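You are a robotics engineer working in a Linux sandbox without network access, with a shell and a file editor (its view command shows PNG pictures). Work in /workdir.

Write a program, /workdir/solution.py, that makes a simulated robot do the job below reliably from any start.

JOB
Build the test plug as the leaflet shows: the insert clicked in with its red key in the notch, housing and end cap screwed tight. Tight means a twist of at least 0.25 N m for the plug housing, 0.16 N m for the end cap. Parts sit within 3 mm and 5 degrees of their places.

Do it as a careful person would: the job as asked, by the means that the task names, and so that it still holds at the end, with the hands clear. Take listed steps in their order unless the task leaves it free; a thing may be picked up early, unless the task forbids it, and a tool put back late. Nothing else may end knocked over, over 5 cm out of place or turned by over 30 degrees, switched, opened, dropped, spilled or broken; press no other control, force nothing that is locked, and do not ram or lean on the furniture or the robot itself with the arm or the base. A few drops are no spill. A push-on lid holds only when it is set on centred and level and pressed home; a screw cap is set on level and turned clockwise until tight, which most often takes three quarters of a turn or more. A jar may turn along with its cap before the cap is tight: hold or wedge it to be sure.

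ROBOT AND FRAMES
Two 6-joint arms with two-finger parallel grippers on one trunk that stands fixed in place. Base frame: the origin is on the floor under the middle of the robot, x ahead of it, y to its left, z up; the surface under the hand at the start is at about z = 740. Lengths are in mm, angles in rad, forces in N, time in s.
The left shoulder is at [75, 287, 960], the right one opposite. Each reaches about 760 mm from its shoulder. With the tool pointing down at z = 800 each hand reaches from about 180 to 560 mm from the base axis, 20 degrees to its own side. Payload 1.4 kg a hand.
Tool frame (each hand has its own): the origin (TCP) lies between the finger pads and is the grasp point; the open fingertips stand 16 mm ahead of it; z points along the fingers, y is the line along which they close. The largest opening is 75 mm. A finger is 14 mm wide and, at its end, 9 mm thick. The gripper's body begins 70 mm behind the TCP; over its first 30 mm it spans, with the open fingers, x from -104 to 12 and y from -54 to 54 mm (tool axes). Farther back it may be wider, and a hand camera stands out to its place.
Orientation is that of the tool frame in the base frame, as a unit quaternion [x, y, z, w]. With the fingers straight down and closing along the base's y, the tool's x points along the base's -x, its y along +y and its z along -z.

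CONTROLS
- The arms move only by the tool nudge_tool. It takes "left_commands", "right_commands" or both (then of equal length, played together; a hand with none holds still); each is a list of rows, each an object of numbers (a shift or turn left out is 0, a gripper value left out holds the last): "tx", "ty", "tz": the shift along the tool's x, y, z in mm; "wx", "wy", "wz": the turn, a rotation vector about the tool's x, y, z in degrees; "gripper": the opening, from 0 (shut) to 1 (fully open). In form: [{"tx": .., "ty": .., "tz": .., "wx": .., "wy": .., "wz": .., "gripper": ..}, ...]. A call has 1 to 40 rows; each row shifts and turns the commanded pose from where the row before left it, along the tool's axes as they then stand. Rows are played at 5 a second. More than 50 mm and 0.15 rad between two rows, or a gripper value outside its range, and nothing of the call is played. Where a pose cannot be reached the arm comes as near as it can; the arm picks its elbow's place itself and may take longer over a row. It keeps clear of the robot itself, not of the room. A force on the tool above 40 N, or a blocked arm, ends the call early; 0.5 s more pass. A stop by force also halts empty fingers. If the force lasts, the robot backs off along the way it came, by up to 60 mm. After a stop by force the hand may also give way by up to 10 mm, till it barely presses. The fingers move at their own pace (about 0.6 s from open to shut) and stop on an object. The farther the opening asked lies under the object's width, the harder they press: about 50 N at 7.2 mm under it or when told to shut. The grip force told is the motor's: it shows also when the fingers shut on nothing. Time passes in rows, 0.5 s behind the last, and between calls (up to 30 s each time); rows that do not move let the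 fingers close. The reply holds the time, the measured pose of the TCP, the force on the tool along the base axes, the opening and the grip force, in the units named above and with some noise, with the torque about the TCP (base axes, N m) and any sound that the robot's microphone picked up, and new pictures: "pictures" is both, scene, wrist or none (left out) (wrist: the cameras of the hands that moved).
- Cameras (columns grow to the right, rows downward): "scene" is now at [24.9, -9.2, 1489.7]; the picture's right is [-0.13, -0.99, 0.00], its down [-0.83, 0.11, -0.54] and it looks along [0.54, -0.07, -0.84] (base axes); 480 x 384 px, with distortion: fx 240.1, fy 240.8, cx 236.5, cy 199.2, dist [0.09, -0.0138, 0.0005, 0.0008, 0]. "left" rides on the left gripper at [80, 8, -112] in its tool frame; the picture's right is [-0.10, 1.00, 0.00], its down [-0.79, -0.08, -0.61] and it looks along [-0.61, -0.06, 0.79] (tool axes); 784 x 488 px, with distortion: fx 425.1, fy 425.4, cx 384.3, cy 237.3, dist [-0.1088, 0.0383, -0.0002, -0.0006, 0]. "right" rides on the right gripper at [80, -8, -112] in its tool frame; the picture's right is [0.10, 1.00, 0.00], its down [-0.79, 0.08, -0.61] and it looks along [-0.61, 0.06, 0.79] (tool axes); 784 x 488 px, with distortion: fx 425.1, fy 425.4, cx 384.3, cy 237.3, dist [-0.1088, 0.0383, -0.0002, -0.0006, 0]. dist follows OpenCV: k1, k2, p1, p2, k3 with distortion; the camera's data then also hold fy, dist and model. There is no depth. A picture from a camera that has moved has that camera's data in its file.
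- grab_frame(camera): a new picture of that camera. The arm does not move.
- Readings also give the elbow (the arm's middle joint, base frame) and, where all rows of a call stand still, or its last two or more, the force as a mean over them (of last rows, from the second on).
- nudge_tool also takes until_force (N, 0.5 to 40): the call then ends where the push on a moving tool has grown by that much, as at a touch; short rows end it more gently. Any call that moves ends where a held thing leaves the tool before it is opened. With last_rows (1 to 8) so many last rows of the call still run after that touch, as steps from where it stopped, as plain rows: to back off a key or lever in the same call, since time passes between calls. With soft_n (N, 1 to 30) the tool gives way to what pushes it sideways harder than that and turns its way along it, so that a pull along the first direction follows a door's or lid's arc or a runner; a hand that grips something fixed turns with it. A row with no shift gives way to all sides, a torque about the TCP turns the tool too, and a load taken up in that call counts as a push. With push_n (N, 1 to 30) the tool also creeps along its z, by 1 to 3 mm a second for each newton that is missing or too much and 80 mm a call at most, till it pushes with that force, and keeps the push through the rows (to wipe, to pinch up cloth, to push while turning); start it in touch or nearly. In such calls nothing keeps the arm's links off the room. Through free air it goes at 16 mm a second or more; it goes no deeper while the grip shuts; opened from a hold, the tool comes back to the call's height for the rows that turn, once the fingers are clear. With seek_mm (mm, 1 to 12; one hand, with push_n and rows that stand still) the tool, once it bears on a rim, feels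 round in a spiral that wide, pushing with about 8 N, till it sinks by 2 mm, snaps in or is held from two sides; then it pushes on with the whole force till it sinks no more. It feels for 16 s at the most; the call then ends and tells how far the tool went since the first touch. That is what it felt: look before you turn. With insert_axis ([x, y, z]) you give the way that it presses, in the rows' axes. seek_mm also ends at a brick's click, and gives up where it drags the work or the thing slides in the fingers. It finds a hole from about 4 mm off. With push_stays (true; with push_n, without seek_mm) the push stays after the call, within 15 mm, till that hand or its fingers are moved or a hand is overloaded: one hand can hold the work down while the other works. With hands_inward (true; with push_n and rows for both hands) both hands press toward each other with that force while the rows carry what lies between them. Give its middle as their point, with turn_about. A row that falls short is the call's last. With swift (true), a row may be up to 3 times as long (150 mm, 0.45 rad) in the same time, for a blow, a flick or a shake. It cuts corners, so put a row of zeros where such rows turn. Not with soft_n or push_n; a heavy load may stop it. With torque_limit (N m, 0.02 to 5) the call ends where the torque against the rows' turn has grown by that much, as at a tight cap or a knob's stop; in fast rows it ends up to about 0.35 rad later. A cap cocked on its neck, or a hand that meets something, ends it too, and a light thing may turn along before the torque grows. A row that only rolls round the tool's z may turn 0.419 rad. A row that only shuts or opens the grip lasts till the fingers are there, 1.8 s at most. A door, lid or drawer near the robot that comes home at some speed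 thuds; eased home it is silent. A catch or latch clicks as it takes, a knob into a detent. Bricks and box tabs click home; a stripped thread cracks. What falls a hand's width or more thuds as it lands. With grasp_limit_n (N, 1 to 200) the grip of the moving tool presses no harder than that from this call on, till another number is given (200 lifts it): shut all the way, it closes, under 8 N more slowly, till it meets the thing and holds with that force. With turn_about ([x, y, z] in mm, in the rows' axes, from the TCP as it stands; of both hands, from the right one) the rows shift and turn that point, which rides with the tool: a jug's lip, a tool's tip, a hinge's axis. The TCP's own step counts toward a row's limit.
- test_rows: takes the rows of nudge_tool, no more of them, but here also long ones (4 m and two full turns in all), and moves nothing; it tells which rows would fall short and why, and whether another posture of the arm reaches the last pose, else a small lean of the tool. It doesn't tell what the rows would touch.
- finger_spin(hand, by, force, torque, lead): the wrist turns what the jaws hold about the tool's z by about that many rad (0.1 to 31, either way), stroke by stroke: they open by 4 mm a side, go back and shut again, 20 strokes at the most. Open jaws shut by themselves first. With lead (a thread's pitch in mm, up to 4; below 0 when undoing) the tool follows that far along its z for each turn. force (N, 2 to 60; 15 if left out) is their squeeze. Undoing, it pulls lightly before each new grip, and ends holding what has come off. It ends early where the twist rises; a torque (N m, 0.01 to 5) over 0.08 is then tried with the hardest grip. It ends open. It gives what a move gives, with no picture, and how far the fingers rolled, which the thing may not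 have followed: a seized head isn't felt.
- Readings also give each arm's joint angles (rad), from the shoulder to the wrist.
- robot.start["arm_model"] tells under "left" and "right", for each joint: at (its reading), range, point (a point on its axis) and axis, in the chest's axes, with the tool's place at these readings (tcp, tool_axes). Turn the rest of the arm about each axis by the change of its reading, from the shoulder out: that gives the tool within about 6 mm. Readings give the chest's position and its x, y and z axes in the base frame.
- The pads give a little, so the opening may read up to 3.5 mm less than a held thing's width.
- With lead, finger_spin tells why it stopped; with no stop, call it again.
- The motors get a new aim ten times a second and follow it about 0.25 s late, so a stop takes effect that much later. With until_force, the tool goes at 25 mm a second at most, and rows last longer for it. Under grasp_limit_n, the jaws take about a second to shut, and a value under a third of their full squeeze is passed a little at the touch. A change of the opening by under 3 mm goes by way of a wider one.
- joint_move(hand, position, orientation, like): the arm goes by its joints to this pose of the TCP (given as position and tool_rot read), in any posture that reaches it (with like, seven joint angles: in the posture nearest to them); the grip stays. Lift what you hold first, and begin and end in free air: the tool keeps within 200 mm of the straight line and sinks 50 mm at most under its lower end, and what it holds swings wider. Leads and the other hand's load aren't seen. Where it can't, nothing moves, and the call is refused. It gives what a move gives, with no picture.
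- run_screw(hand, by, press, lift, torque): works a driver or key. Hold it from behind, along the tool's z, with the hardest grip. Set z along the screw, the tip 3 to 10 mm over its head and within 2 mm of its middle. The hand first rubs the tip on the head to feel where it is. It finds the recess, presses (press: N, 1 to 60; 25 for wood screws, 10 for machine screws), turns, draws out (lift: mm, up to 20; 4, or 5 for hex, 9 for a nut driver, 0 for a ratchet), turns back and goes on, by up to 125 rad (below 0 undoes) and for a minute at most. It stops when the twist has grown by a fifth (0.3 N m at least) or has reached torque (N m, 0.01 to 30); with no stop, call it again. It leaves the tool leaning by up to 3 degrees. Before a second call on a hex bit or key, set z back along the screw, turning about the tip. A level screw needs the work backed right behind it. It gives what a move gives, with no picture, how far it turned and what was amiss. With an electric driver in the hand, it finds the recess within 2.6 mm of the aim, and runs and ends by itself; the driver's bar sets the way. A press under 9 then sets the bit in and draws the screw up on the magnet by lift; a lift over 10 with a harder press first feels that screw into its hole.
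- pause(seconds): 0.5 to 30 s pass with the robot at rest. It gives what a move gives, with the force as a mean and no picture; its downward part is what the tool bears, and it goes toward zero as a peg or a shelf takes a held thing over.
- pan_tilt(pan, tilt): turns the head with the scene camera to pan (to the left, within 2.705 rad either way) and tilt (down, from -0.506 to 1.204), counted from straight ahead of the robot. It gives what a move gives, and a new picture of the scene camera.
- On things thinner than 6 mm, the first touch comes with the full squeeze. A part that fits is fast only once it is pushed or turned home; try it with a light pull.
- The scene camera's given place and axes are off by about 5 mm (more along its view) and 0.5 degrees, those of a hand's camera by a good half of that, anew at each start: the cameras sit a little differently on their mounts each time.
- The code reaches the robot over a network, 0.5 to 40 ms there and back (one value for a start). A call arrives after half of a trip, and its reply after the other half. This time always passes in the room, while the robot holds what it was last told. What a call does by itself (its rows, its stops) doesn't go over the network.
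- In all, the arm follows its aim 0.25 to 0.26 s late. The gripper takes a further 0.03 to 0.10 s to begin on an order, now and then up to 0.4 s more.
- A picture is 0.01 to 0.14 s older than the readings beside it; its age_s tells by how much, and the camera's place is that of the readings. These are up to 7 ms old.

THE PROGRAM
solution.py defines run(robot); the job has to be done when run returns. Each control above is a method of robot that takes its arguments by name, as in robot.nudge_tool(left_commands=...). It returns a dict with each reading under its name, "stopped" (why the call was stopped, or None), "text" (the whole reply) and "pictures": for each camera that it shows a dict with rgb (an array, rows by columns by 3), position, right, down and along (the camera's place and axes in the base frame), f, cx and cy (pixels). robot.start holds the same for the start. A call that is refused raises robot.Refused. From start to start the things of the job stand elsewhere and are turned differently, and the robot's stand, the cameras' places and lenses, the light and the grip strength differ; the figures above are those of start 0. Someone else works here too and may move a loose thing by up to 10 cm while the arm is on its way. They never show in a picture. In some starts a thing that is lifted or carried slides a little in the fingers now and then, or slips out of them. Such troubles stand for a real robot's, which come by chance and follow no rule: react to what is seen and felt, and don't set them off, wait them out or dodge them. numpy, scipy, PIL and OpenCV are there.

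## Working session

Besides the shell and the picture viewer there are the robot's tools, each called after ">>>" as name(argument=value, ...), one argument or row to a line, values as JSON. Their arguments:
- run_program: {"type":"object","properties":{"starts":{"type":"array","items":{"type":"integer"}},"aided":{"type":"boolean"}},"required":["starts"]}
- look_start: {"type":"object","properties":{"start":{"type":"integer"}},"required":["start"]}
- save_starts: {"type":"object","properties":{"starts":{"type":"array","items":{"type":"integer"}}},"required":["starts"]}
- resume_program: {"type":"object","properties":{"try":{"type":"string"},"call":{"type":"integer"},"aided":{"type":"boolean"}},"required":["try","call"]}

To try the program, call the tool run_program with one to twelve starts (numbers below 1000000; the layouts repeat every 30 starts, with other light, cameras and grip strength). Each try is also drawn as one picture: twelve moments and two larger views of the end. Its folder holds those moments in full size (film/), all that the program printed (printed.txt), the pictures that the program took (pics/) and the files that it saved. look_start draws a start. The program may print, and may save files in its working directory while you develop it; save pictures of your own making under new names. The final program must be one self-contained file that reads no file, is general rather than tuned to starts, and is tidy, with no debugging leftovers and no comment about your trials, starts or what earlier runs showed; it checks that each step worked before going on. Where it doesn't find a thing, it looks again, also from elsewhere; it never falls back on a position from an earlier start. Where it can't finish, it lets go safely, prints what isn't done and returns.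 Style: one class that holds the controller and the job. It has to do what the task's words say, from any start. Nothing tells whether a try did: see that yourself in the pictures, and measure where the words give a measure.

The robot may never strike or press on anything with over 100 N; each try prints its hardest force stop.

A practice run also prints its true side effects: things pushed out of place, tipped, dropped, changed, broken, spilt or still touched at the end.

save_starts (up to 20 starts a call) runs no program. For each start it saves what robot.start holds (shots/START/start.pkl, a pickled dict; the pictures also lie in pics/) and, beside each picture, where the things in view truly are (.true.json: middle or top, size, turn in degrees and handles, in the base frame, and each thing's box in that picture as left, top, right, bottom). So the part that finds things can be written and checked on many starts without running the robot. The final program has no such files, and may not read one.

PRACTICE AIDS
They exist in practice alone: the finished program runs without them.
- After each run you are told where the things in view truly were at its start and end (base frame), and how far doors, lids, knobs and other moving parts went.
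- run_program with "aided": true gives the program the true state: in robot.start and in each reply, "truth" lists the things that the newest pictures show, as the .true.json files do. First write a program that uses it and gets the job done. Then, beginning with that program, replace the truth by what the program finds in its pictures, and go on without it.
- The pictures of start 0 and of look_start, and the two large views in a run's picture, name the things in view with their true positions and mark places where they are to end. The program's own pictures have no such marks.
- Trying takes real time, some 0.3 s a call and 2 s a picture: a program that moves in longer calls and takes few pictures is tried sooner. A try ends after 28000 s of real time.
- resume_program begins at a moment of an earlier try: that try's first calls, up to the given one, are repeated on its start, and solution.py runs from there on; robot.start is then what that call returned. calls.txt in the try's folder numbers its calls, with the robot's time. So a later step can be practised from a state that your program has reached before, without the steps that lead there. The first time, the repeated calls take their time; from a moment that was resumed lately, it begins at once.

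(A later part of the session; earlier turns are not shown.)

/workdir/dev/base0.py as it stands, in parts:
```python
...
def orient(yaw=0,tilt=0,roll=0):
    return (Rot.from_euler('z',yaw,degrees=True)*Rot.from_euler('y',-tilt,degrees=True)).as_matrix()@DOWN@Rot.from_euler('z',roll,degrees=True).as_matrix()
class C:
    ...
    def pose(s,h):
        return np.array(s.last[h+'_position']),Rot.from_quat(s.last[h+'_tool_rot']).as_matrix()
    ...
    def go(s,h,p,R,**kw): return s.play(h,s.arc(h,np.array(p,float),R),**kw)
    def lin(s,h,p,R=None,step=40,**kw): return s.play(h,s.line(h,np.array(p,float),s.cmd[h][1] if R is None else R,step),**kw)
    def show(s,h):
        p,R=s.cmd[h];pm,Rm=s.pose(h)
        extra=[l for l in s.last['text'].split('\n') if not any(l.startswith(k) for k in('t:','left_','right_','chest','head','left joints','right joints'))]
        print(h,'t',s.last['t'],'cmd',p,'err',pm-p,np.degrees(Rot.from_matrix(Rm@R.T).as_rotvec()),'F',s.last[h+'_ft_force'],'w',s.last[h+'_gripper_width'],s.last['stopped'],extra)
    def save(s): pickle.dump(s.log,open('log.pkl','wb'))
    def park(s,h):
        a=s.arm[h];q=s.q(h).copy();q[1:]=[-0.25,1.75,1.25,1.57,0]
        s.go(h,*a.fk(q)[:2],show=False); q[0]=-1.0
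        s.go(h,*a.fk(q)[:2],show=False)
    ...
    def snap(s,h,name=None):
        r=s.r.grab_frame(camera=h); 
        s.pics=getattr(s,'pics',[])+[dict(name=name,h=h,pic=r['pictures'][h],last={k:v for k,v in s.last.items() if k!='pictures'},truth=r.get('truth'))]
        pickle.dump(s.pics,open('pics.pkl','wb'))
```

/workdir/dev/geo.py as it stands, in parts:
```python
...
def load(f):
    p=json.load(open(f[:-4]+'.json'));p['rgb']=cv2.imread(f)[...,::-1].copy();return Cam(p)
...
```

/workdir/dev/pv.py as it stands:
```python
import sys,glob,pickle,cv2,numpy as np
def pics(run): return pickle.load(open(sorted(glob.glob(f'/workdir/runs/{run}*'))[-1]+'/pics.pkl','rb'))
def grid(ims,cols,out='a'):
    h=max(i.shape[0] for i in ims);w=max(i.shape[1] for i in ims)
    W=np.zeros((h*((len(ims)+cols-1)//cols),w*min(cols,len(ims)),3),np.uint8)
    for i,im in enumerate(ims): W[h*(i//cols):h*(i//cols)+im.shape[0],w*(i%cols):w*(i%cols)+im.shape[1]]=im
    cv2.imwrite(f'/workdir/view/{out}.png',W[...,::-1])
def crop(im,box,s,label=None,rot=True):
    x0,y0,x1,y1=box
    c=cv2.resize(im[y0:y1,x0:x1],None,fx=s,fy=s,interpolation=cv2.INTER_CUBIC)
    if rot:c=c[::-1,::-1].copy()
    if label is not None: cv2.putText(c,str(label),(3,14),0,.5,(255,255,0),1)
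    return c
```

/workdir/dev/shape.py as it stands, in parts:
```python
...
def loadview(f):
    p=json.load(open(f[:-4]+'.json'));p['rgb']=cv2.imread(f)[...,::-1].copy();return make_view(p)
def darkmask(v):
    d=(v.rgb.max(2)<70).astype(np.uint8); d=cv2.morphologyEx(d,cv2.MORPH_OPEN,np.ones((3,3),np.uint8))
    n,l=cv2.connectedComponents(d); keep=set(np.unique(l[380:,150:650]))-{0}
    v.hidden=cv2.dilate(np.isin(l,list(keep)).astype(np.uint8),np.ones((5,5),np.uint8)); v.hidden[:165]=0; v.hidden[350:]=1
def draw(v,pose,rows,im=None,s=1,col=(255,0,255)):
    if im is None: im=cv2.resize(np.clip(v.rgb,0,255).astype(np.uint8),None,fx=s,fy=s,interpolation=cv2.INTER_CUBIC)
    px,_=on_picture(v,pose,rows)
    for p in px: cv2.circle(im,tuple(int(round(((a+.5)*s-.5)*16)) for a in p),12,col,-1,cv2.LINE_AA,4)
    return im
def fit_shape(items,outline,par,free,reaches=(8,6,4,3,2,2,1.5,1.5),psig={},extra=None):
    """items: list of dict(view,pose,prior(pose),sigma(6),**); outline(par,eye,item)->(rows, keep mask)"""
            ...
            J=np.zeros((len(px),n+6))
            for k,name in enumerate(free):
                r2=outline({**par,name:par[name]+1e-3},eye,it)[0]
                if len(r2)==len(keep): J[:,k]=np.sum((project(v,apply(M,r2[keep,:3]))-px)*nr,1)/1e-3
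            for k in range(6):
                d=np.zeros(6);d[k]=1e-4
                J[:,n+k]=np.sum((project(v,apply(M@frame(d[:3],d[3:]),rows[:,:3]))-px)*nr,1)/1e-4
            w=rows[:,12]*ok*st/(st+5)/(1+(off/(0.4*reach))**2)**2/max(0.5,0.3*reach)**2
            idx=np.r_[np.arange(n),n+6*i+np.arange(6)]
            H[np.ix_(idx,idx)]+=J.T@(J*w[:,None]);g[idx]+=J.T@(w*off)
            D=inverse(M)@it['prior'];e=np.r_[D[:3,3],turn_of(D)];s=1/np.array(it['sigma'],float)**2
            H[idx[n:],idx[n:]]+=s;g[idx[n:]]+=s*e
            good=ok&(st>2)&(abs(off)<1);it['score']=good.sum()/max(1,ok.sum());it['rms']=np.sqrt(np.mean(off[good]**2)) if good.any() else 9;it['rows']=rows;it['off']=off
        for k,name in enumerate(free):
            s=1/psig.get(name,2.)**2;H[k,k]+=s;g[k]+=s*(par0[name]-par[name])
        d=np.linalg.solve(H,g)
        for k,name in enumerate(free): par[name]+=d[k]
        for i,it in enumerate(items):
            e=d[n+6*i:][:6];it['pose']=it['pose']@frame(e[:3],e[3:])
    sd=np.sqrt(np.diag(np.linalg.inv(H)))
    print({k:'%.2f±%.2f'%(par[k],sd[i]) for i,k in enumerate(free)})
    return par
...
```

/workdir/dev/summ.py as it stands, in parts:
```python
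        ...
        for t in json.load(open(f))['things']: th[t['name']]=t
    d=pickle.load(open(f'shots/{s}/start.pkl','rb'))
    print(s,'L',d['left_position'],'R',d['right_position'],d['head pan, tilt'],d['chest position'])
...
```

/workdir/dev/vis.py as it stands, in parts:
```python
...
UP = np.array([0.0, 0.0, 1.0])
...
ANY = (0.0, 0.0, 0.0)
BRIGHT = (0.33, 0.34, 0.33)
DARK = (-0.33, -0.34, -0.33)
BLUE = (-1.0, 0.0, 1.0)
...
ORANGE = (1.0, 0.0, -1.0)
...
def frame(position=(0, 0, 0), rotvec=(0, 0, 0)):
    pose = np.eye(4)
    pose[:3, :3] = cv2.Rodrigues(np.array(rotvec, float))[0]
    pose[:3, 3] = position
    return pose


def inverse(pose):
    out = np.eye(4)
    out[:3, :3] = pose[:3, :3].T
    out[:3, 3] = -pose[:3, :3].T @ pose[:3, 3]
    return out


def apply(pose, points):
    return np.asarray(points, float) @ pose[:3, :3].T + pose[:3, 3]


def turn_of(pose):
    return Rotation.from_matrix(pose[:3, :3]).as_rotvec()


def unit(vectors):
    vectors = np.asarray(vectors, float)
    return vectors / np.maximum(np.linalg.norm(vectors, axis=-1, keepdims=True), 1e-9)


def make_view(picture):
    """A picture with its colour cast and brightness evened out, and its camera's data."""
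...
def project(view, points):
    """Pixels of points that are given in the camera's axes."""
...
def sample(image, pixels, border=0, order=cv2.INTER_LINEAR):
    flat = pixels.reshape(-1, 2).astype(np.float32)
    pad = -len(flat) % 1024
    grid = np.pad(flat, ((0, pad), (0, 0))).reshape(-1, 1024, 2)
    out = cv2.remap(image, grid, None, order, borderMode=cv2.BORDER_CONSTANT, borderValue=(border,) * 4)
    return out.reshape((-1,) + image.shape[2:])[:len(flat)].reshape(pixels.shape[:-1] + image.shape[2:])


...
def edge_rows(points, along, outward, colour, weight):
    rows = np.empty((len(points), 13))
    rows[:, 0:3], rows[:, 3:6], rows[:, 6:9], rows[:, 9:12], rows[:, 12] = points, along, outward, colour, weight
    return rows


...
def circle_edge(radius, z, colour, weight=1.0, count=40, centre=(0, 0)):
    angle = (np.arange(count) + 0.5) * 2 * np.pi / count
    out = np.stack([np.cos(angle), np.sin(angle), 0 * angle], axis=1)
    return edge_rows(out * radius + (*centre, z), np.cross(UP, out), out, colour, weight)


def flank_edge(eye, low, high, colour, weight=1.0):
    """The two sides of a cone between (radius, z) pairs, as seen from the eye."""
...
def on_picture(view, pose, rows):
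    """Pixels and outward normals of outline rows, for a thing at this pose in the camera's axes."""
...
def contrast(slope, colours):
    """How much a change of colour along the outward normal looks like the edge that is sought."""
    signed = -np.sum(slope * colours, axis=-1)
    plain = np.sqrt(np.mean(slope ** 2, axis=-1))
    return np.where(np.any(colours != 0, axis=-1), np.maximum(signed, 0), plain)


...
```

View /workdir/view/a.png

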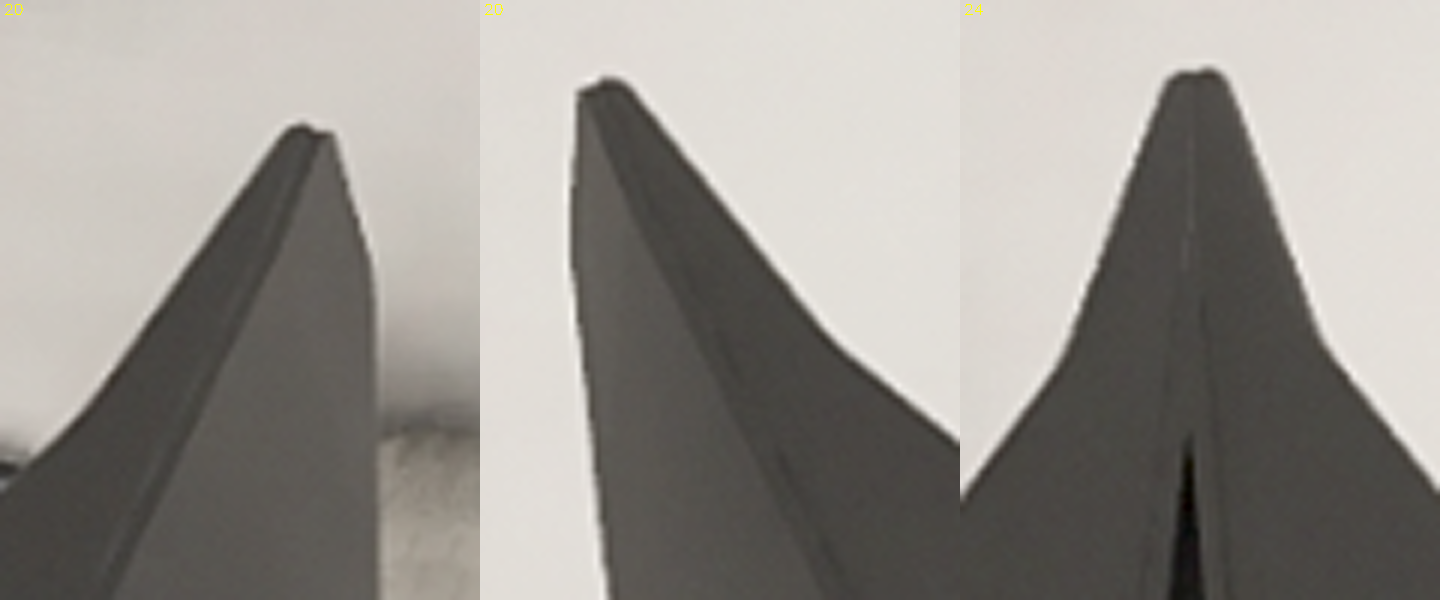

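```bash
cd /workdir; python3 - <<'E'
import re
s=open('dev/shape.py').read()
s=s.replace("idx=np.r_[np.arange(n),n+6*i+np.arange(6)]","idx=np.r_[np.arange(n),n+6*it.get('tie',i)+np.arange(6)]")
s=s.replace("H[idx[n:],idx[n:]]+=s;g[idx[n:]]+=s*e","own=n+6*i+np.arange(6);H[own,own]+=s;g[own]+=s*e")
s=s.replace("e=d[n+6*i:][:6]","e=d[n+6*it.get('tie',i):][:6]")
s+='''
def toolpose(last,h):
    T=frame(last[h+'_position']);T[:3,:3]=Rotation.from_quat(last[h+'_tool_rot']).as_matrix();return T
'''
open('dev/shape.py','w').write(s)
E
cat > dev/fing.py <<'E'
from shape import *; from pv import *
from scipy.optimize import least_squares
P=pics('006')
MOUNT={'left':frame([79.92,7.87,-112.06],[-0.496,-0.5474,1.6015]),'right':frame([80.08,-7.96,-111.48],[-0.5335,-0.4835,1.4155])}
v=make_view(P[20]['pic']);M=inverse(MOUNT['left'])
o={'tip':[(74.8,-1,275,191.5),(74.8,1,486,175),(0,1,378.5,181.5)],'ik':[(74.8,-1,281.5,214),(37.9,-1,331,210),(74.8,1,484.5,197),(37.9,1,434,200)],
'ib':[(74.8,-1,281,380),(37.9,-1,333,375),(74.8,1,507,367),(37.9,1,454,372)],'ot':[(74.8,-1,267.5,191.5),(74.8,1,494.5,174),(0,-1,373.5,183),(0,1,384,182.5)],
'ok':[(74.8,-1,234,238),(74.8,1,528,216),(0,-1,356.5,231),(0,1,400,227)],'sh':[(74.8,-1,118,345),(74.8,1,634,302),(37.9,1,556,305)],'co':[(74.8,1,686,382),(37.9,1,596,387),(0,1,496,400)],'co2':[(74.8,-1,104,378),(37.9,-1,180,376),(0,-1,266,378)]}
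def f(x):
    Mx=M@frame([0,x[0],0],x[1:4]);r=[x[1:4]/0.003]
    for j,(k,L) in enumerate(o.items()):
        y=x[4+3*j:][:3];r+=[(project(v,apply(Mx,[y[0],sg*(w/2+y[1]),y[2]]))-(a,b))*(.1 if k=='sh' else 1) for w,sg,a,b in L]
    return np.concatenate(r)
r=least_squares(f,np.zeros(4+3*len(o)));print(r.x[:4],np.abs(r.fun).max());pts=dict(zip(o,r.x[4:].reshape(-1,3)));print(pts)
par={k+a:pts[k][i] for k in('tip','ik','ib','ot','ok') for i,a in enumerate('xyz')}
def outline(p,eye,it):
    R=[]
    for sg in(-1,1):
        q=lambda k:np.array([p[k+'x'],sg*(it['w']/2+p[k+'y']),p[k+'z']])
        def seg(a,b,t0,t1,n,out):
            t=np.linspace(t0,t1,n)[:,None];return edge_rows(q(a)+t*(q(b)-q(a)),unit(q(b)-q(a)),out,DARK,1)
        R+=[seg('tip','ik',.2,.8,4,(0,-sg,0)),seg('ik','ib',.05,.4,10,(0,-sg,0)),seg('ot','ok',.1,.9,16,(0,sg,0)),seg('tip','ot',.3,.7,3,(1,0,0))]
    R=np.vstack(R);K=np.ones(len(R),bool)
    if it['w']<10: K=np.tile(np.r_[np.zeros(14,bool),np.ones(19,bool)],2)
    return R,K
items=[]
def coarse(it):
    v=it['view'];rows,_=outline(par,None,it);g=cv2.GaussianBlur(np.log(v.rgb.mean(2)+10),(0,0),1.5);best=(-1,None)
    D=np.stack(np.meshgrid(np.arange(-9,9.1,.5),np.arange(-9,9.1,.5),np.arange(-10,10.1,2)),-1).reshape(-1,3)
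    px,nr=on_picture(v,it['pose'],rows);Q=project(v,apply(it['pose'],rows[:,:3])+D[:,None])
    sc=np.clip(sample(g,Q+1.5*nr)-sample(g,Q-1.5*nr),0,1).mean(1)
    it['pose']=frame(D[sc.argmax()])@it['pose']
for s in range(30):
    d=pickle.load(open(f'shots/{s}/start.pkl','rb'))
    for h in MOUNT:
        M=inverse(MOUNT[h]);it=dict(view=make_view(d['pictures'][h]),pose=M,prior=M,sigma=[3,3,3,.005,.005,.005],w=d[h+'_gripper_width'],h=h);coarse(it);items.append(it)
for p in P:
    if p['name']=='grip':
        t=2+(p['h']=='right');items.append(dict(items[t],view=make_view(p['pic']),w=p['last'][p['h']+'_gripper_width'],tie=t))
for _ in range(3):
    par=fit_shape(items,outline,par,list(par),reaches=(4,3,2,2,1.5),psig={k:3 for k in par})
D=np.array([np.r_[(inverse(i['prior'])@i['pose'])[:3,3],turn_of(inverse(i['prior'])@i['pose'])*57.3,i['score'],i['rms'],i['w']] for i in items])
for k in(0,1): print(D[k:60:2].mean(0),D[k:60:2].std(0))
print(D[:8],D[60:,6:],np.sort(D[:,6])[:8], np.corrcoef(D[:60,2],D[:60,8])[0,1])
E
python3 dev/fing.py
```

```text
[-1.28 -0.   -0.    0.  ] 3.0493799746531636
{'tip': array([ 5.25, -0.28, 16.28]), 'ik': array([-4.46, -0.22, 16.62]), 'ib': array([-45.21,   1.85, -26.67]), 'ot': array([ 6.52,  1.83, 14.01]), 'ok': array([  6.31,   6.46, -11.8 ]), 'sh': array([ 13.54,  18.06, -54.37]), 'co': array([  4.84,  23.67, -67.55]), 'co2': array([  6.81,  22.78, -60.94])}
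{'tipx': '4.98±0.40', 'tipy': '0.17±0.07', 'tipz': '15.98±0.45', 'ikx': '-5.42±0.40', 'iky': '0.08±0.05', 'ikz': '15.64±0.42', 'ibx': '-43.89±2.05', 'iby': '0.36±0.14', 'ibz': '-27.84±2.30', 'otx': '6.11±0.39', 'oty': '2.53±0.05', 'otz': '15.80±0.42', 'okx': '5.92±0.40', 'oky': '7.52±0.53', 'okz': '-11.61±2.95'}
{'tipx': '4.93±0.40', 'tipy': '0.19±0.07', 'tipz': '16.05±0.45', 'ikx': '-5.53±0.40', 'iky': '0.12±0.05', 'ikz': '15.76±0.42', 'ibx': '-44.02±2.05', 'iby': '0.40±0.14', 'ibz': '-27.73±2.29', 'otx': '5.95±0.38', 'oty': '2.62±0.05', 'otz': '16.05±0.41', 'okx': '5.71±0.39', 'oky': '7.69±0.55', 'okz': '-11.58±2.95'}
{'tipx': '4.92±0.40', 'tipy': '0.19±0.07', 'tipz': '16.06±0.45', 'ikx': '-5.54±0.40', 'iky': '0.12±0.05', 'ikz': '15.77±0.42', 'ibx': '-44.03±2.05', 'iby': '0.41±0.14', 'ibz': '-27.71±2.29', 'otx': '5.94±0.38', 'oty': '2.62±0.05', 'otz': '16.06±0.41', 'okx': '5.70±0.39', 'oky': '7.69±0.55', 'okz': '-11.58±2.95'}
[ 0.34 -0.82 -0.4  -0.    0.01  0.03  0.97  0.15 75.02] [2.22 1.78 2.7  0.13 0.08 0.16 0.03 0.04 0.18]
[-0.34 -0.1   0.4   0.05 -0.01  0.04  0.96  0.18 75.04] [2.41 1.64 2.83 0.13 0.06 0.12 0.04 0.06 0.12]
[[ 4.75 -1.64 -4.28  0.03  0.03  0.02  0.98  0.09 74.7 ]
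 [ 1.02 -0.66 -3.81  0.12 -0.07  0.02  0.95  0.14 75.  ]
 [-1.09 -1.5   2.46  0.11 -0.    0.38  0.95  0.2  74.8 ]
 [ 0.11 -0.05 -0.39  0.36 -0.04  0.4   0.88  0.28 75.3 ]
 [-1.76 -0.82  3.53 -0.14  0.11  0.13  0.97  0.16 75.1 ]
 [ 0.69 -1.19 -3.09 -0.15 -0.06  0.2   0.95  0.15 74.9 ]
 [ 0.95  1.82 -1.6   0.3   0.12 -0.28  0.98  0.16 75.2 ]
 [ 3.51 -1.03 -2.74 -0.1   0.05 -0.07  0.89  0.35 75.2 ]] [[ 1.    0.27 56.1 ]
 [ 1.    0.11 37.9 ]
 [ 1.    0.17 18.9 ]
 [ 0.13  0.59  0.1 ]
 [ 0.92  0.26 55.9 ]
 [ 0.92  0.19 38.1 ]
 [ 1.    0.15 19.  ]
 [ 0.11  0.42  0.  ]] [0.11 0.13 0.88 0.89 0.89 0.89 0.91 0.91] 0.19144932353730115
```

```bash
cd /workdir
cat >> dev/vis.py <<'E'


def turned_shape(profile, colour):
    """A turned part. Its profile goes round the section, outside upward: (radius, z, crease colour, weight)."""
    corners = np.array([row[:2] for row in profile], float)
    section = np.zeros((400, 160), np.uint8)
    cv2.fillPoly(section, [np.round((corners + (1, 1)) * 64).astype(np.int32)], 1, shift=4)
    section = cv2.erode(section, np.ones((3, 3), np.uint8)) > 0

    def solid(points):
        column = np.clip(4 * np.hypot(points[..., 0], points[..., 1]) + 4.5, 0, 159).astype(int)
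        return section[np.clip(4 * points[..., 2] + 4.5, 0, 399).astype(int), column]

    return SimpleNamespace(profile=profile, corners=corners, colour=colour, solid=solid,
                           radius=corners[:, 0].max(), height=corners[:, 1].max())


def turned_rows(shape, eye):
    """All circles and flanks of a turned part, with the direction in which each points out of the material."""
    rows, bisectors = [], []
    sides = np.roll(shape.corners, -1, axis=0) - shape.corners
    normals = unit(sides[:, ::-1] * (1, -1))
    for i, (radius, z, colour, weight) in enumerate(shape.profile):
        if weight > 0:
            rows.append(circle_edge(radius, z, colour, weight))
            bisector = unit(normals[i] + normals[i - 1])
            bisectors.append(rows[-1][:, 6:9] * bisector[0] + UP * bisector[1])
        if radius > 0 and sides[i, 1] > 3:
            rows.append(flank_edge(eye, shape.corners[i], shape.corners[i] + sides[i], ANY))
            bisectors.append(rows[-1][:, 6:9])
    return np.vstack(rows), np.vstack(bisectors)


def turned_outline(shape, eye, mask=False):
    rows, bisectors = turned_rows(shape, eye)
    toward = unit(eye - rows[:, :3])
    steps = np.cumsum(np.linspace(0.6, 3.0, 36))[:, None, None]
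    seen = ~shape.solid(rows[:, :3] + steps * toward).any(axis=0)
    free = ~shape.solid(rows[:, :3] + 0.5 * bisectors - steps * toward).any(axis=0)
    free &= np.sum(bisectors * rows[:, 6:9], axis=1) > 0
    rows[free, 6:9], rows[free, 9:12], rows[free, 12] = bisectors[free], shape.colour, 1.0
    return (rows, seen) if mask else rows[seen]


def slopes(view, blur):
    smooth = cv2.GaussianBlur(view.rgb, (0, 0), blur)
    clear = (cv2.dilate(view.hidden, np.ones((5, 5), np.uint8)) == 0)[..., None] * np.float32(blur / 8)
    return cv2.Sobel(smooth, -1, 1, 0) * clear, cv2.Sobel(smooth, -1, 0, 1) * clear


def match_shifts(view, pose, rows, shifts, gradient):
    """How well the outline matches the picture when the thing is shifted (camera's axes) by each of shifts."""
    _, normals = on_picture(view, pose, rows)
    pixels = project(view, apply(pose, rows[:, :3]) + shifts[:, None])
    right, down = (sample(image, pixels) for image in gradient)
    nx, ny = (normals[:, i, None].astype(np.float32) for i in (0, 1))
    colours = rows[:, 9:12].astype(np.float32)
    strength = np.maximum(contrast(right * nx + down * ny, colours)
                          - np.sqrt(np.mean((down * nx - right * ny) ** 2, axis=-1)), 0)
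    return strength / (strength + 5) @ rows[:, 12] / rows[:, 12].sum()
E
cat > dev/parts.py <<'E'
from shape import *; from pv import *
P=pics('006')
def mk(kind,p):
    if kind=='ins': return turned_shape([(-1,0,ANY,0),(p['r'],0,ANY,.5),(p['r'],p['h'],ANY,.5),(p['rb'],p['h'],ANY,.3),(p['rb'],p['hb'],ANY,.5),(-1,p['hb'],ANY,0)],BLUE)
    if kind=='sleeve': return turned_shape([(p['ri'],0,DARK,.5),(p['r'],0,ANY,.5),(p['r'],p['h'],BRIGHT,1),(p['ri'],p['h'],DARK,1)],ANY)
    if kind=='cap': return turned_shape([(-1,0,ANY,0),(p['r'],0,ANY,.5),(p['r'],p['h'],ANY,.5),(p['rb'],p['hb'],ANY,.3),(-1,p['hb'],ANY,0)],ORANGE)
    if kind=='hous': return turned_shape([(17,0,ANY,0),(p['r'],0,ANY,.5),(p['r'],p['h1'],ANY,0),(p['r2'],p['h2'],ANY,1),(p['r3'],p['h2'],ANY,0),(p['r3'],p['h'],ANY,1),(p['ri'],p['h'],DARK,1),(p['ri'],p['h2']-4,ANY,0)],ANY)
def item(v,kind,par,world,span=25):
    darkmask(v);M=inverse(v.pose)@world;rows=turned_outline(mk(kind,par),inverse(M)[:3,3])
    g=np.arange(-span,span+.1,.8);D=np.stack(np.meshgrid(g,g,[-8,0,8]),-1).reshape(-1,3)@M[:3,:3].T
    sc=match_shifts(v,M,rows,D,slopes(v,1.5));M=frame(D[sc.argmax()])@M
    return dict(view=v,pose=M,prior=M,sigma=[10,10,10,.03,.03,.001])
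def run(kind,par,items,free):
    ol=lambda p,eye,it:turned_outline(mk(kind,p),eye,True)
    fit_shape(items,ol,par,[],reaches=(5,4,3));par=fit_shape(items,ol,par,free,reaches=(5,4,4,3,3,2,2,1.5,1.5))
    print([(round(float(i['score']),2),round(float(i['rms']),2)) for i in items])
    out=[]
    for it in items:
        c=project(it['view'],apply(it['pose'],[0,0,mk(kind,par).height/2]));x,y=(np.maximum(c-70,0)*2.5).astype(int)
        out.append(crop(draw(it['view'],it['pose'],it['rows'],s=2.5),(x,y,x+350,y+350),1))
    return par,out
if __name__=='__main__':
    par=dict(r=13,h=38,rb=9,hb=44)
    I=[item(make_view(p['pic']),'ins',par,frame([398,104,740])) for p in P if p['name']=='ins']+[item(make_view(P[i]['pic']),'ins',par,frame([398,104,740])) for i in(6,7)]
    par,o1=run('ins',par,I,['h','rb','hb']);pickle.dump(I,open('dev/ins.pkl','wb'))
    L=lambda f:loadview(f'runs/004_start0/pics/{f}.png')
    par=dict(r=12.5,ri=9.7,h=22)
    I=[item(make_view(p['pic']),'sleeve',par,frame([245,-207,740])) for p in P if p['name']=='sleeve']+[item(L(f),'sleeve',par,frame([419,-38,740])) for f in('011_left','012_left','021_right','022_right')]
    par,o2=run('sleeve',par,I,['h','ri'])
    par=dict(r=16.7,h=18,rb=15,hb=20)
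    I=[item(L(f),'cap',par,frame([421,-227,740])) for f in('019_right','020_right','010_left')]
    par,o3=run('cap',par,I,['r','h','rb'])
    par=dict(r=21,h1=32,r2=16,h2=50,r3=12.5,h=62,ri=9)
    I=[item(L(f),'hous',par,frame([380,-144,740])) for f in('019_right','020_right')]
    par,o4=run('hous',par,I,['h1','r2','h2','r3','ri'])
    grid([o1[0],o1[1],o1[6],o1[8],o2[0],o2[1],o2[3],o2[5],o3[0],o3[1],o4[0],o4[1]],4)
E
python3 dev/parts.py
```

```text
{}
{'h': '37.45±0.23', 'rb': '9.26±0.02', 'hb': '42.70±0.25'}
[(0.94, 0.23), (0.84, 0.35), (0.92, 0.22), (0.89, 0.25), (0.94, 0.24), (0.86, 0.23), (0.91, 0.22), (0.93, 0.28), (0.92, 0.26), (0.9, 0.26)]
{}
{'h': '21.56±0.17', 'ri': '9.93±0.03'}
[(0.8, 0.5), (0.72, 0.48), (0.86, 0.44), (0.83, 0.41), (0.87, 0.38), (0.82, 0.44)]
{}
{'r': '17.90±0.19', 'h': '15.37±0.20', 'rb': '16.07±0.20'}
[(0.88, 0.27), (0.93, 0.33), (0.96, 0.23)]
{}
{'h1': '32.61±0.79', 'r2': '17.03±0.10', 'h2': '50.00±2.00', 'r3': '12.42±0.09', 'ri': '8.99±0.06'}
[(0.84, 0.43), (0.7, 0.49)]
```

View /workdir/view/a.png

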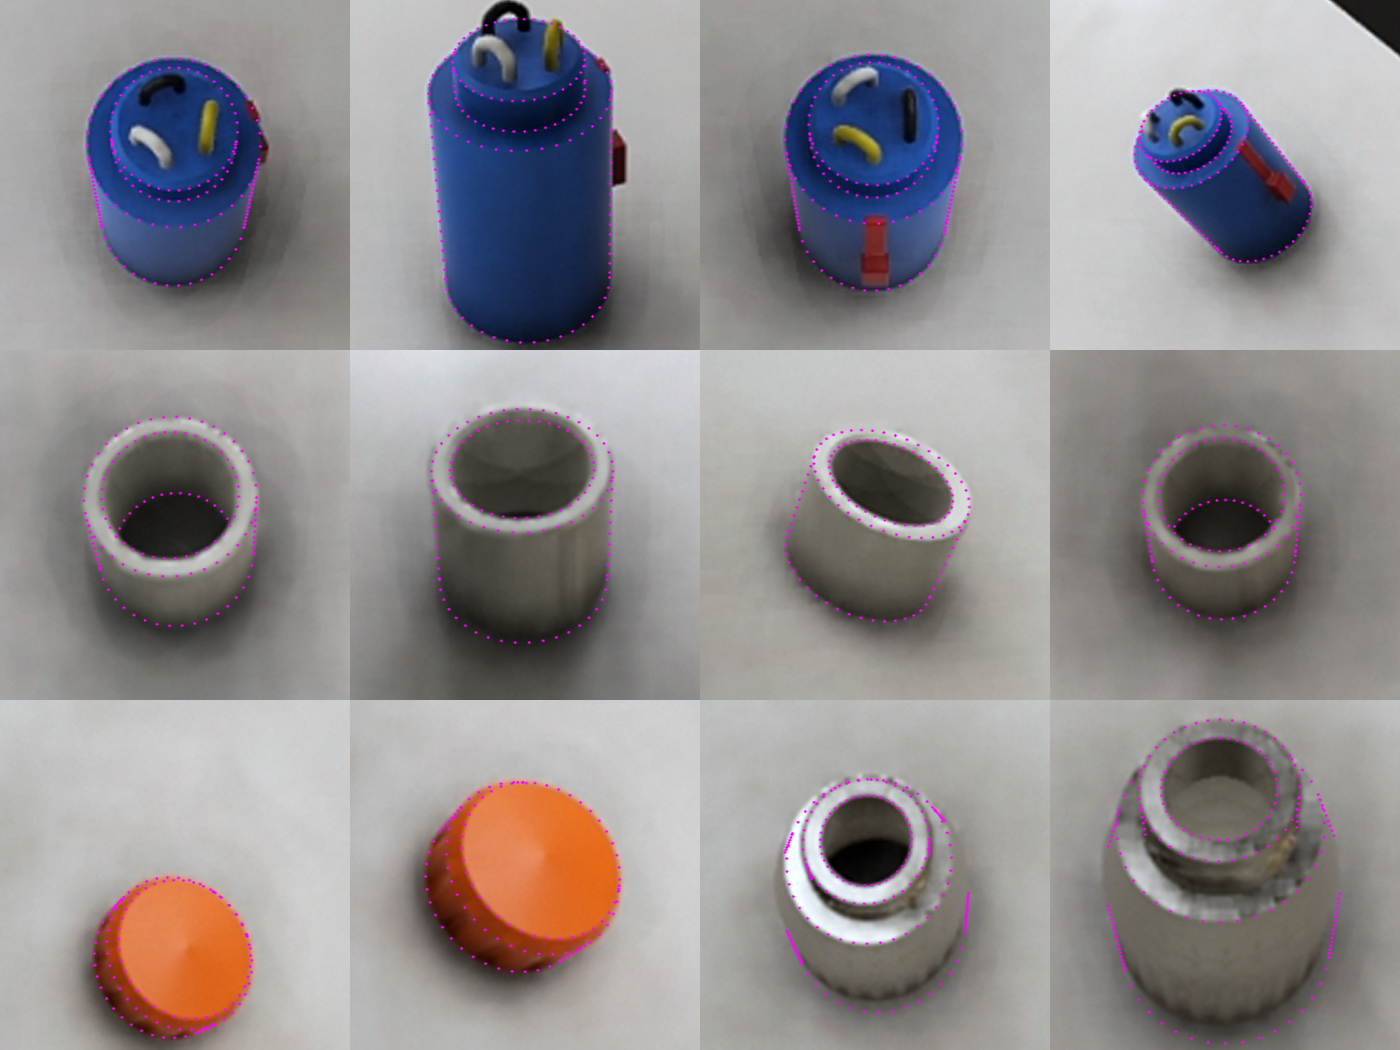

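```bash
cd /workdir
cat > solution.py <<'E'
exec(open('/workdir/dev/base0.py').read())
def run(robot):
    c=C(robot)
    c.park('right')
    h='left'
    R=orient(-45,0)
    c.go(h,[300,0,900],R,show=False)
    out=[]
    def rec(tag,snap=False):
        p,Rm=c.pose(h);out.append('%s cmd %s err %s rot %s F %s M %s'%(tag,R.T@(c.cmd[h][0]-p0),R.T@(p-c.cmd[h][0]),np.degrees(Rot.from_matrix(R.T@Rm).as_rotvec()),np.array(c.last[h+'_ft_force']),np.array(c.last[h+'_moment'])))
        if snap:c.snap(h,'fix')
    p0=np.array([335,-45,850.])
    c.lin(h,p0,show=False);rec('arrive',1)
    for i in range(2):
        c.last=robot.pause(seconds=1);rec('pause')
    for ax in range(3):
        for d in(1,1,1,1,-1,-1,-1,-1,-1,-1,2):
            c.lin(h,c.cmd[h][0]+R[:,ax]*d,show=False);rec('step%d'%ax,d==2 or (ax<2))
    for k in range(3):
        c.lin(h,p0+[0,0,20],show=False);rec('up');c.lin(h,p0,step=5,show=False);rec('down',1)
    # touch the table
    c.go(h,[260,20,900],R,show=False,grip=0);p0=np.array([240,-100,780.]);c.lin(h,p0+[0,0,120],show=False);c.lin(h,p0,show=False);rec('above',1)
    c.lin(h,p0-[0,0,45],step=3,until_force=6,show=False);rec('touch');out.append(c.last['text'])
    for i in range(2):
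        c.last=robot.nudge_tool(left_commands=[{}]*2);rec('zero')
    for i in range(4):
        c.last=robot.nudge_tool(left_commands=[{'tz':4.}]);rec('+4')
    c.last=robot.nudge_tool(left_commands=[{'tz':-36.}]);rec('-36')
    open('out.txt','w').write('\n'.join(out))
E
```

```text
(no output)
```

>>> run_program(
  starts=[1],
  aided=true,
)

```text
start 1: the program ran to its end; ended at 51 s after 84 calls; force stops 0; side effects: none; picture: runs/007_start1/film.png
truly, at the start (base frame, mm): sealing ring middle [422.0, -170.0, 757.0], turned -137.0 degrees; spacer sleeve middle [245.0, -207.0, 751.0], turned -64.0 degrees; contact insert middle [398.0, 104.0, 765.0], turned -14.0 degrees; plug housing middle [493.0, -42.0, 776.0], turned -113.0 degrees; end cap middle [337.0, -300.0, 755.0], turned -128.0 degrees; leaflet middle [500.0, -370.0, 873.0], turned -138.0 degrees; peg board middle [422.0, -170.0, 747.0], turned -137.0 degrees
truly, at the end (base frame, mm): sealing ring middle [422.0, -170.0, 757.0], turned -137.0 degrees; spacer sleeve middle [245.0, -207.0, 751.0], turned -64.0 degrees; plug housing middle [493.0, -42.0, 776.0], turned -113.0 degrees; end cap middle [337.0, -300.0, 755.0], turned -128.0 degrees; peg board middle [422.0, -170.0, 747.0], turned -137.0 degrees; terminal block middle [216.0, -721.0, 753.0], turned -140.0 degrees; leaflet middle [500.0, -370.0, 873.0], turned -138.0 degrees; bench bin middle [247.0, -757.0, 782.0], turned -135.0 degrees; terminal block middle [279.0, -793.0, 753.0], turned -130.0 degrees
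```

```bash
cd /workdir; cat runs/007_start1/out.txt | grep -v -e ^right -e ^chest -e ^head| sed 's/  */ /g'
```

```text
arrive cmd [0. 0. 0.] err [-0.42 1.41 -1.2 ] rot [-0.18 -0.42 -0.33] F [-6.3 7.5 -0.4] M [-0.05 -0.04 0.01]
pause cmd [0. 0. 0.] err [-1.13 1.41 -1.5 ] rot [-0.11 -0.57 -0.33] F [-1.7 2.5 -1.6] M [-0.03 -0.04 0.05]
pause cmd [0. 0. 0.] err [-1.13 1.41 -1.5 ] rot [-0.11 -0.57 -0.33] F [-1.6 2.3 -0.3] M [-0.05 -0.05 0. ]
step0 cmd [ 1. -0. 0.] err [-2.13 1.41 -1.5 ] rot [-0.11 -0.57 -0.33] F [-1.4 2.1 -0.4] M [-0.04 -0.01 0.04]
step0 cmd [ 2. -0. 0.] err [-2.21 1.48 -0.3 ] rot [-0.07 -0.47 -0.33] F [ 2.5 -3.5 2. ] M [0.01 0.05 0.02]
step0 cmd [ 3. -0. 0.] err [0.39 1.27 2.3 ] rot [-0.23 0.34 -0.23] F [ 1.6 -1.3 0.7] M [0.01 0.06 0.01]
step0 cmd [ 4. -0. 0.] err [1.37 1.41 3.1 ] rot [-0.25 0.6 -0.33] F [-2.4 3. -1.4] M [-0.07 -0.06 0.02]
step0 cmd [ 3. -0. 0.] err [2.23 1.27 3.1 ] rot [-0.25 0.6 -0.23] F [ 0.1 0.6 -0.2] M [-0.01 0.02 -0.02]
step0 cmd [ 2. -0. 0.] err [-0.37 0.92 -0.4 ] rot [-0.19 -0.17 -0.23] F [-0.6 1. 0.1] M [ 0. -0.02 -0.01]
step0 cmd [ 1. -0. 0.] err [-0.65 0.92 -1.3 ] rot [-0.18 -0.42 -0.23] F [-1. 2. 0.1] M [-0.02 -0.01 0.02]
step0 cmd [0. 0. 0.] err [-2.12 1.56 -1.9 ] rot [-0.11 -0.57 -0.33] F [ 2.2 -2.3 0.3] M [0.02 0.05 0.04]
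step0 cmd [-1. 0. 0.] err [-0.98 1.13 -1.5 ] rot [-0.18 -0.42 -0.33] F [-2.3 3.6 0.4] M [ 0.01 -0.04 0.04]
step0 cmd [-2. 0. 0.] err [-0.19 1.06 -1.6 ] rot [-0.07 -0.47 -0.33] F [-1.6 2. 0.2] M [-0.01 -0.03 -0.03]
step0 cmd [0. 0. 0.] err [-0.78 1.06 0. ] rot [-0.19 -0.17 -0.33] F [ 1. -1. 0.3] M [-0.03 0. 0. ]
step1 cmd [-0. 1. 0.] err [-0.42 0.41 0. ] rot [-0.15 -0.06 -0.23] F [ 1.6 -1.4 -0.4] M [ 0. -0.03 0. ]
step1 cmd [-0. 2. 0.] err [-0.49 -0.09 0. ] rot [-0.19 -0.17 -0.23] F [ 1.5 -0.7 0.8] M [-0.01 0.02 0.04]
step1 cmd [-0. 3. 0.] err [-0.42 -0.88 0. ] rot [-0.15 -0.06 -0.23] F [ 1. -0.1 -0.1] M [-0.01 -0.03 0. ]
step1 cmd [-0. 4. 0.] err [-0.57 -0.75 0. ] rot [-0.15 -0.06 -0.23] F [ 1. -1. 0.4] M [ 0.01 -0.03 0.01]
step1 cmd [-0. 3. 0.] err [-0.57 0.25 0. ] rot [-0.15 -0.06 -0.23] F [0.6 0.3 1.3] M [-0.01 0. 0.03]
step1 cmd [-0. 2. 0.] err [-0.35 0.33 0.2 ] rot [-0.19 -0.17 -0.08] F [ 1.7 -1.4 -0.1] M [-0.05 -0.01 -0.03]
step1 cmd [-0. 1. 0.] err [-0.21 0.48 0.3 ] rot [-0.15 -0.06 0.03] F [-0.6 0.6 -0.4] M [ 0.01 -0.03 0.02]
step1 cmd [0. 0. 0.] err [-0.21 1.2 0.2 ] rot [-0.15 -0.06 0.03] F [-0.2 0.3 0. ] M [0.03 0.02 0.01]
step1 cmd [ 0. -1. 0.] err [-0.21 1.78 0. ] rot [-0.15 -0.06 0.03] F [-1.9 2.2 0.1] M [-0.02 -0.02 -0.01]
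step1 cmd [ 0. -2. 0.] err [-0.35 1.65 -0.4 ] rot [-0.19 -0.17 0.03] F [ 0.5 0.3 -1. ] M [-0.02 0.02 0.01]
step1 cmd [0. 0. 0.] err [-1.34 1.91 -0.9 ] rot [-0.18 -0.42 -0.23] F [ 4. -6.3 0. ] M [0.07 0.05 0.07]
step2 cmd [0. 0. 1.] err [-0.21 0.49 -1. ] rot [-0.19 -0.17 -0.08] F [ 0.7 -0.5 0.1] M [ 0.02 0. -0.02]
step2 cmd [0. 0. 2.] err [-0.42 0.71 -1.8 ] rot [-0.19 -0.17 -0.08] F [-0.7 -0.2 1.2] M [0. 0.03 0.01]
step2 cmd [0. 0. 3.] err [-0.64 0.78 -2.2 ] rot [-0.19 -0.17 -0.08] F [0.9 0.5 0.1] M [0.03 0.01 0. ]
step2 cmd [0. 0. 4.] err [ 0.78 0.64 -1.8 ] rot [-0.26 -0.02 -0.08] F [0.1 0.3 0.3] M [ 0. 0.02 -0.02]
step2 cmd [0. 0. 3.] err [ 0.78 0.64 -0.7 ] rot [-0.26 -0.02 -0.08] F [-0.2 -0.8 0.4] M [0.01 0.03 0. ]
step2 cmd [0. 0. 2.] err [-0.28 0.71 -1. ] rot [-0.19 -0.17 -0.08] F [-0.4 0.2 0. ] M [-0.03 0.01 0. ]
step2 cmd [0. 0. 1.] err [ 0.07 0.21 -0.2 ] rot [-0.19 -0.17 0.03] F [-0.7 1.1 -1.4] M [-0.06 -0.01 -0.02]
step2 cmd [0. 0. 0.] err [-0.28 0.85 1. ] rot [-0.15 -0.06 -0.08] F [-1.6 1.2 -0.8] M [-0.04 -0.02 0.02]
step2 cmd [ 0. 0. -1.] err [-0.42 0.99 1. ] rot [-0.15 -0.06 -0.08] F [-1.4 1.3 -0.7] M [-0.04 -0.02 0.02]
step2 cmd [ 0. 0. -2.] err [-0.49 0.92 0.7 ] rot [-0.15 -0.06 -0.08] F [-0.7 1.2 -1.5] M [-0.03 -0.03 -0.02]
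step2 cmd [0. 0. 0.] err [-0.71 0.14 -0.9 ] rot [-0.19 -0.17 0.03] F [ 0.5 -0.8 0.7] M [0.03 0.03 0. ]
up cmd [ 0. 0. -20.] err [0.49 0.49 2.4 ] rot [-0.17 0.19 0.03] F [ 1.8 -1.1 -0.5] M [-0.03 -0.01 -0.01]
down cmd [0. 0. 0.] err [ 0. 0.28 -2.3 ] rot [-0.19 -0.17 0.03] F [0.7 0.2 0.3] M [0.01 0.03 0. ]
up cmd [ 0. 0. -20.] err [0.78 1.48 3. ] rot [-0.23 0.34 -0.08] F [-5.1 5.8 -2.1] M [-0.09 -0.06 0.04]
down cmd [0. 0. 0.] err [ 0.78 0.64 -1.3 ] rot [-0.26 -0.02 -0.08] F [ 2.3 -2.1 1.1] M [-0.01 0.01 -0.02]
up cmd [ 0. 0. -20.] err [0.49 1.2 2.7 ] rot [-0.21 0.09 -0.08] F [ 3.9 -6. -0.9] M [-0.01 0. 0.01]
down cmd [0. 0. 0.] err [ 0.64 1.2 -2.2 ] rot [-0.26 -0.02 -0.08] F [-5.6 6.3 0.2] M [-0.03 -0.05 0.02]
above cmd [0. 0. 0.] err [-0.71 -0.99 -3.2 ] rot [ 0.02 -0.26 0.03] F [ 3.5 -5.2 0.3] M [ 0.08 0.04 -0.01]
touch cmd [ 0. 0. 45.] err [ -0.28 0.42 -47.3 ] rot [-0.04 -0.11 -0.08] F [ 1.1 0.4 -0.1] M [-0.01 -0.02 0.01]
t: 45.5
left_position: [240.5, -99.9, 782.3]
left_tool_rot: [0.382, 0.924, 0.0, 0.001]
left_ft_force: [1.1, 0.4, -0.1]
left_moment: [-0.01, -0.02, 0.01]
left_gripper_width: 0.0
left_grip_force: 41.2
left_joint angles: [1.115, 0.993, 0.0, 1.147, 1.0, 1.571, 0.332]
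left_elbow: [165.5, 83.8, 1103.2]
left joints allow a turn about the tool's z of: [1.047, -1.745]
stopped in row 2 (left hand): the force on the tool changed by as much as was asked; the commanded pose now lies on the row's line, as far along as the tool got
zero cmd [ 0. 0. 45.] err [ -0.28 0.42 -47.3 ] rot [-0.04 -0.11 -0.08] F [-0.1 -0.1 -0.1] M [-0.01 0. -0.02]
zero cmd [ 0. 0. 45.] err [ -0.28 0.42 -47.3 ] rot [-0.04 -0.11 -0.08] F [0.3 0.1 0.4] M [ 0. -0.02 0. ]
+4 cmd [ 0. 0. 45.] err [ -0.71 -0.28 -46.3 ] rot [ 0.02 -0.26 -0.08] F [ 1.5 -2. 0.7] M [ 0.03 0.04 -0.01]
+4 cmd [ 0. 0. 45.] err [ -0.71 0.14 -43.6 ] rot [ 0.12 -0.3 -0.08] F [ 0.4 -0.1 1.3] M [0.04 0.01 0.01]
+4 cmd [ 0. 0. 45.] err [ -0.42 -1.13 -38.5 ] rot [ 0.02 -0.26 -0.08] F [ 3.8 -6.3 -0.9] M [ 0.1 0.05 -0.05]
+4 cmd [ 0. 0. 45.] err [ -0.99 -0.57 -35.4 ] rot [ 0.08 -0.41 -0.08] F [ 0.3 -0.3 1.2] M [0.05 0.01 0.01]
-36 cmd [ 0. 0. 45.] err [ 2.55 0.85 -62.3 ] rot [-0.19 0.45 -0.08] F [ 1.2 -2.7 -2.8] M [-0.08 -0.05 0. ]
```

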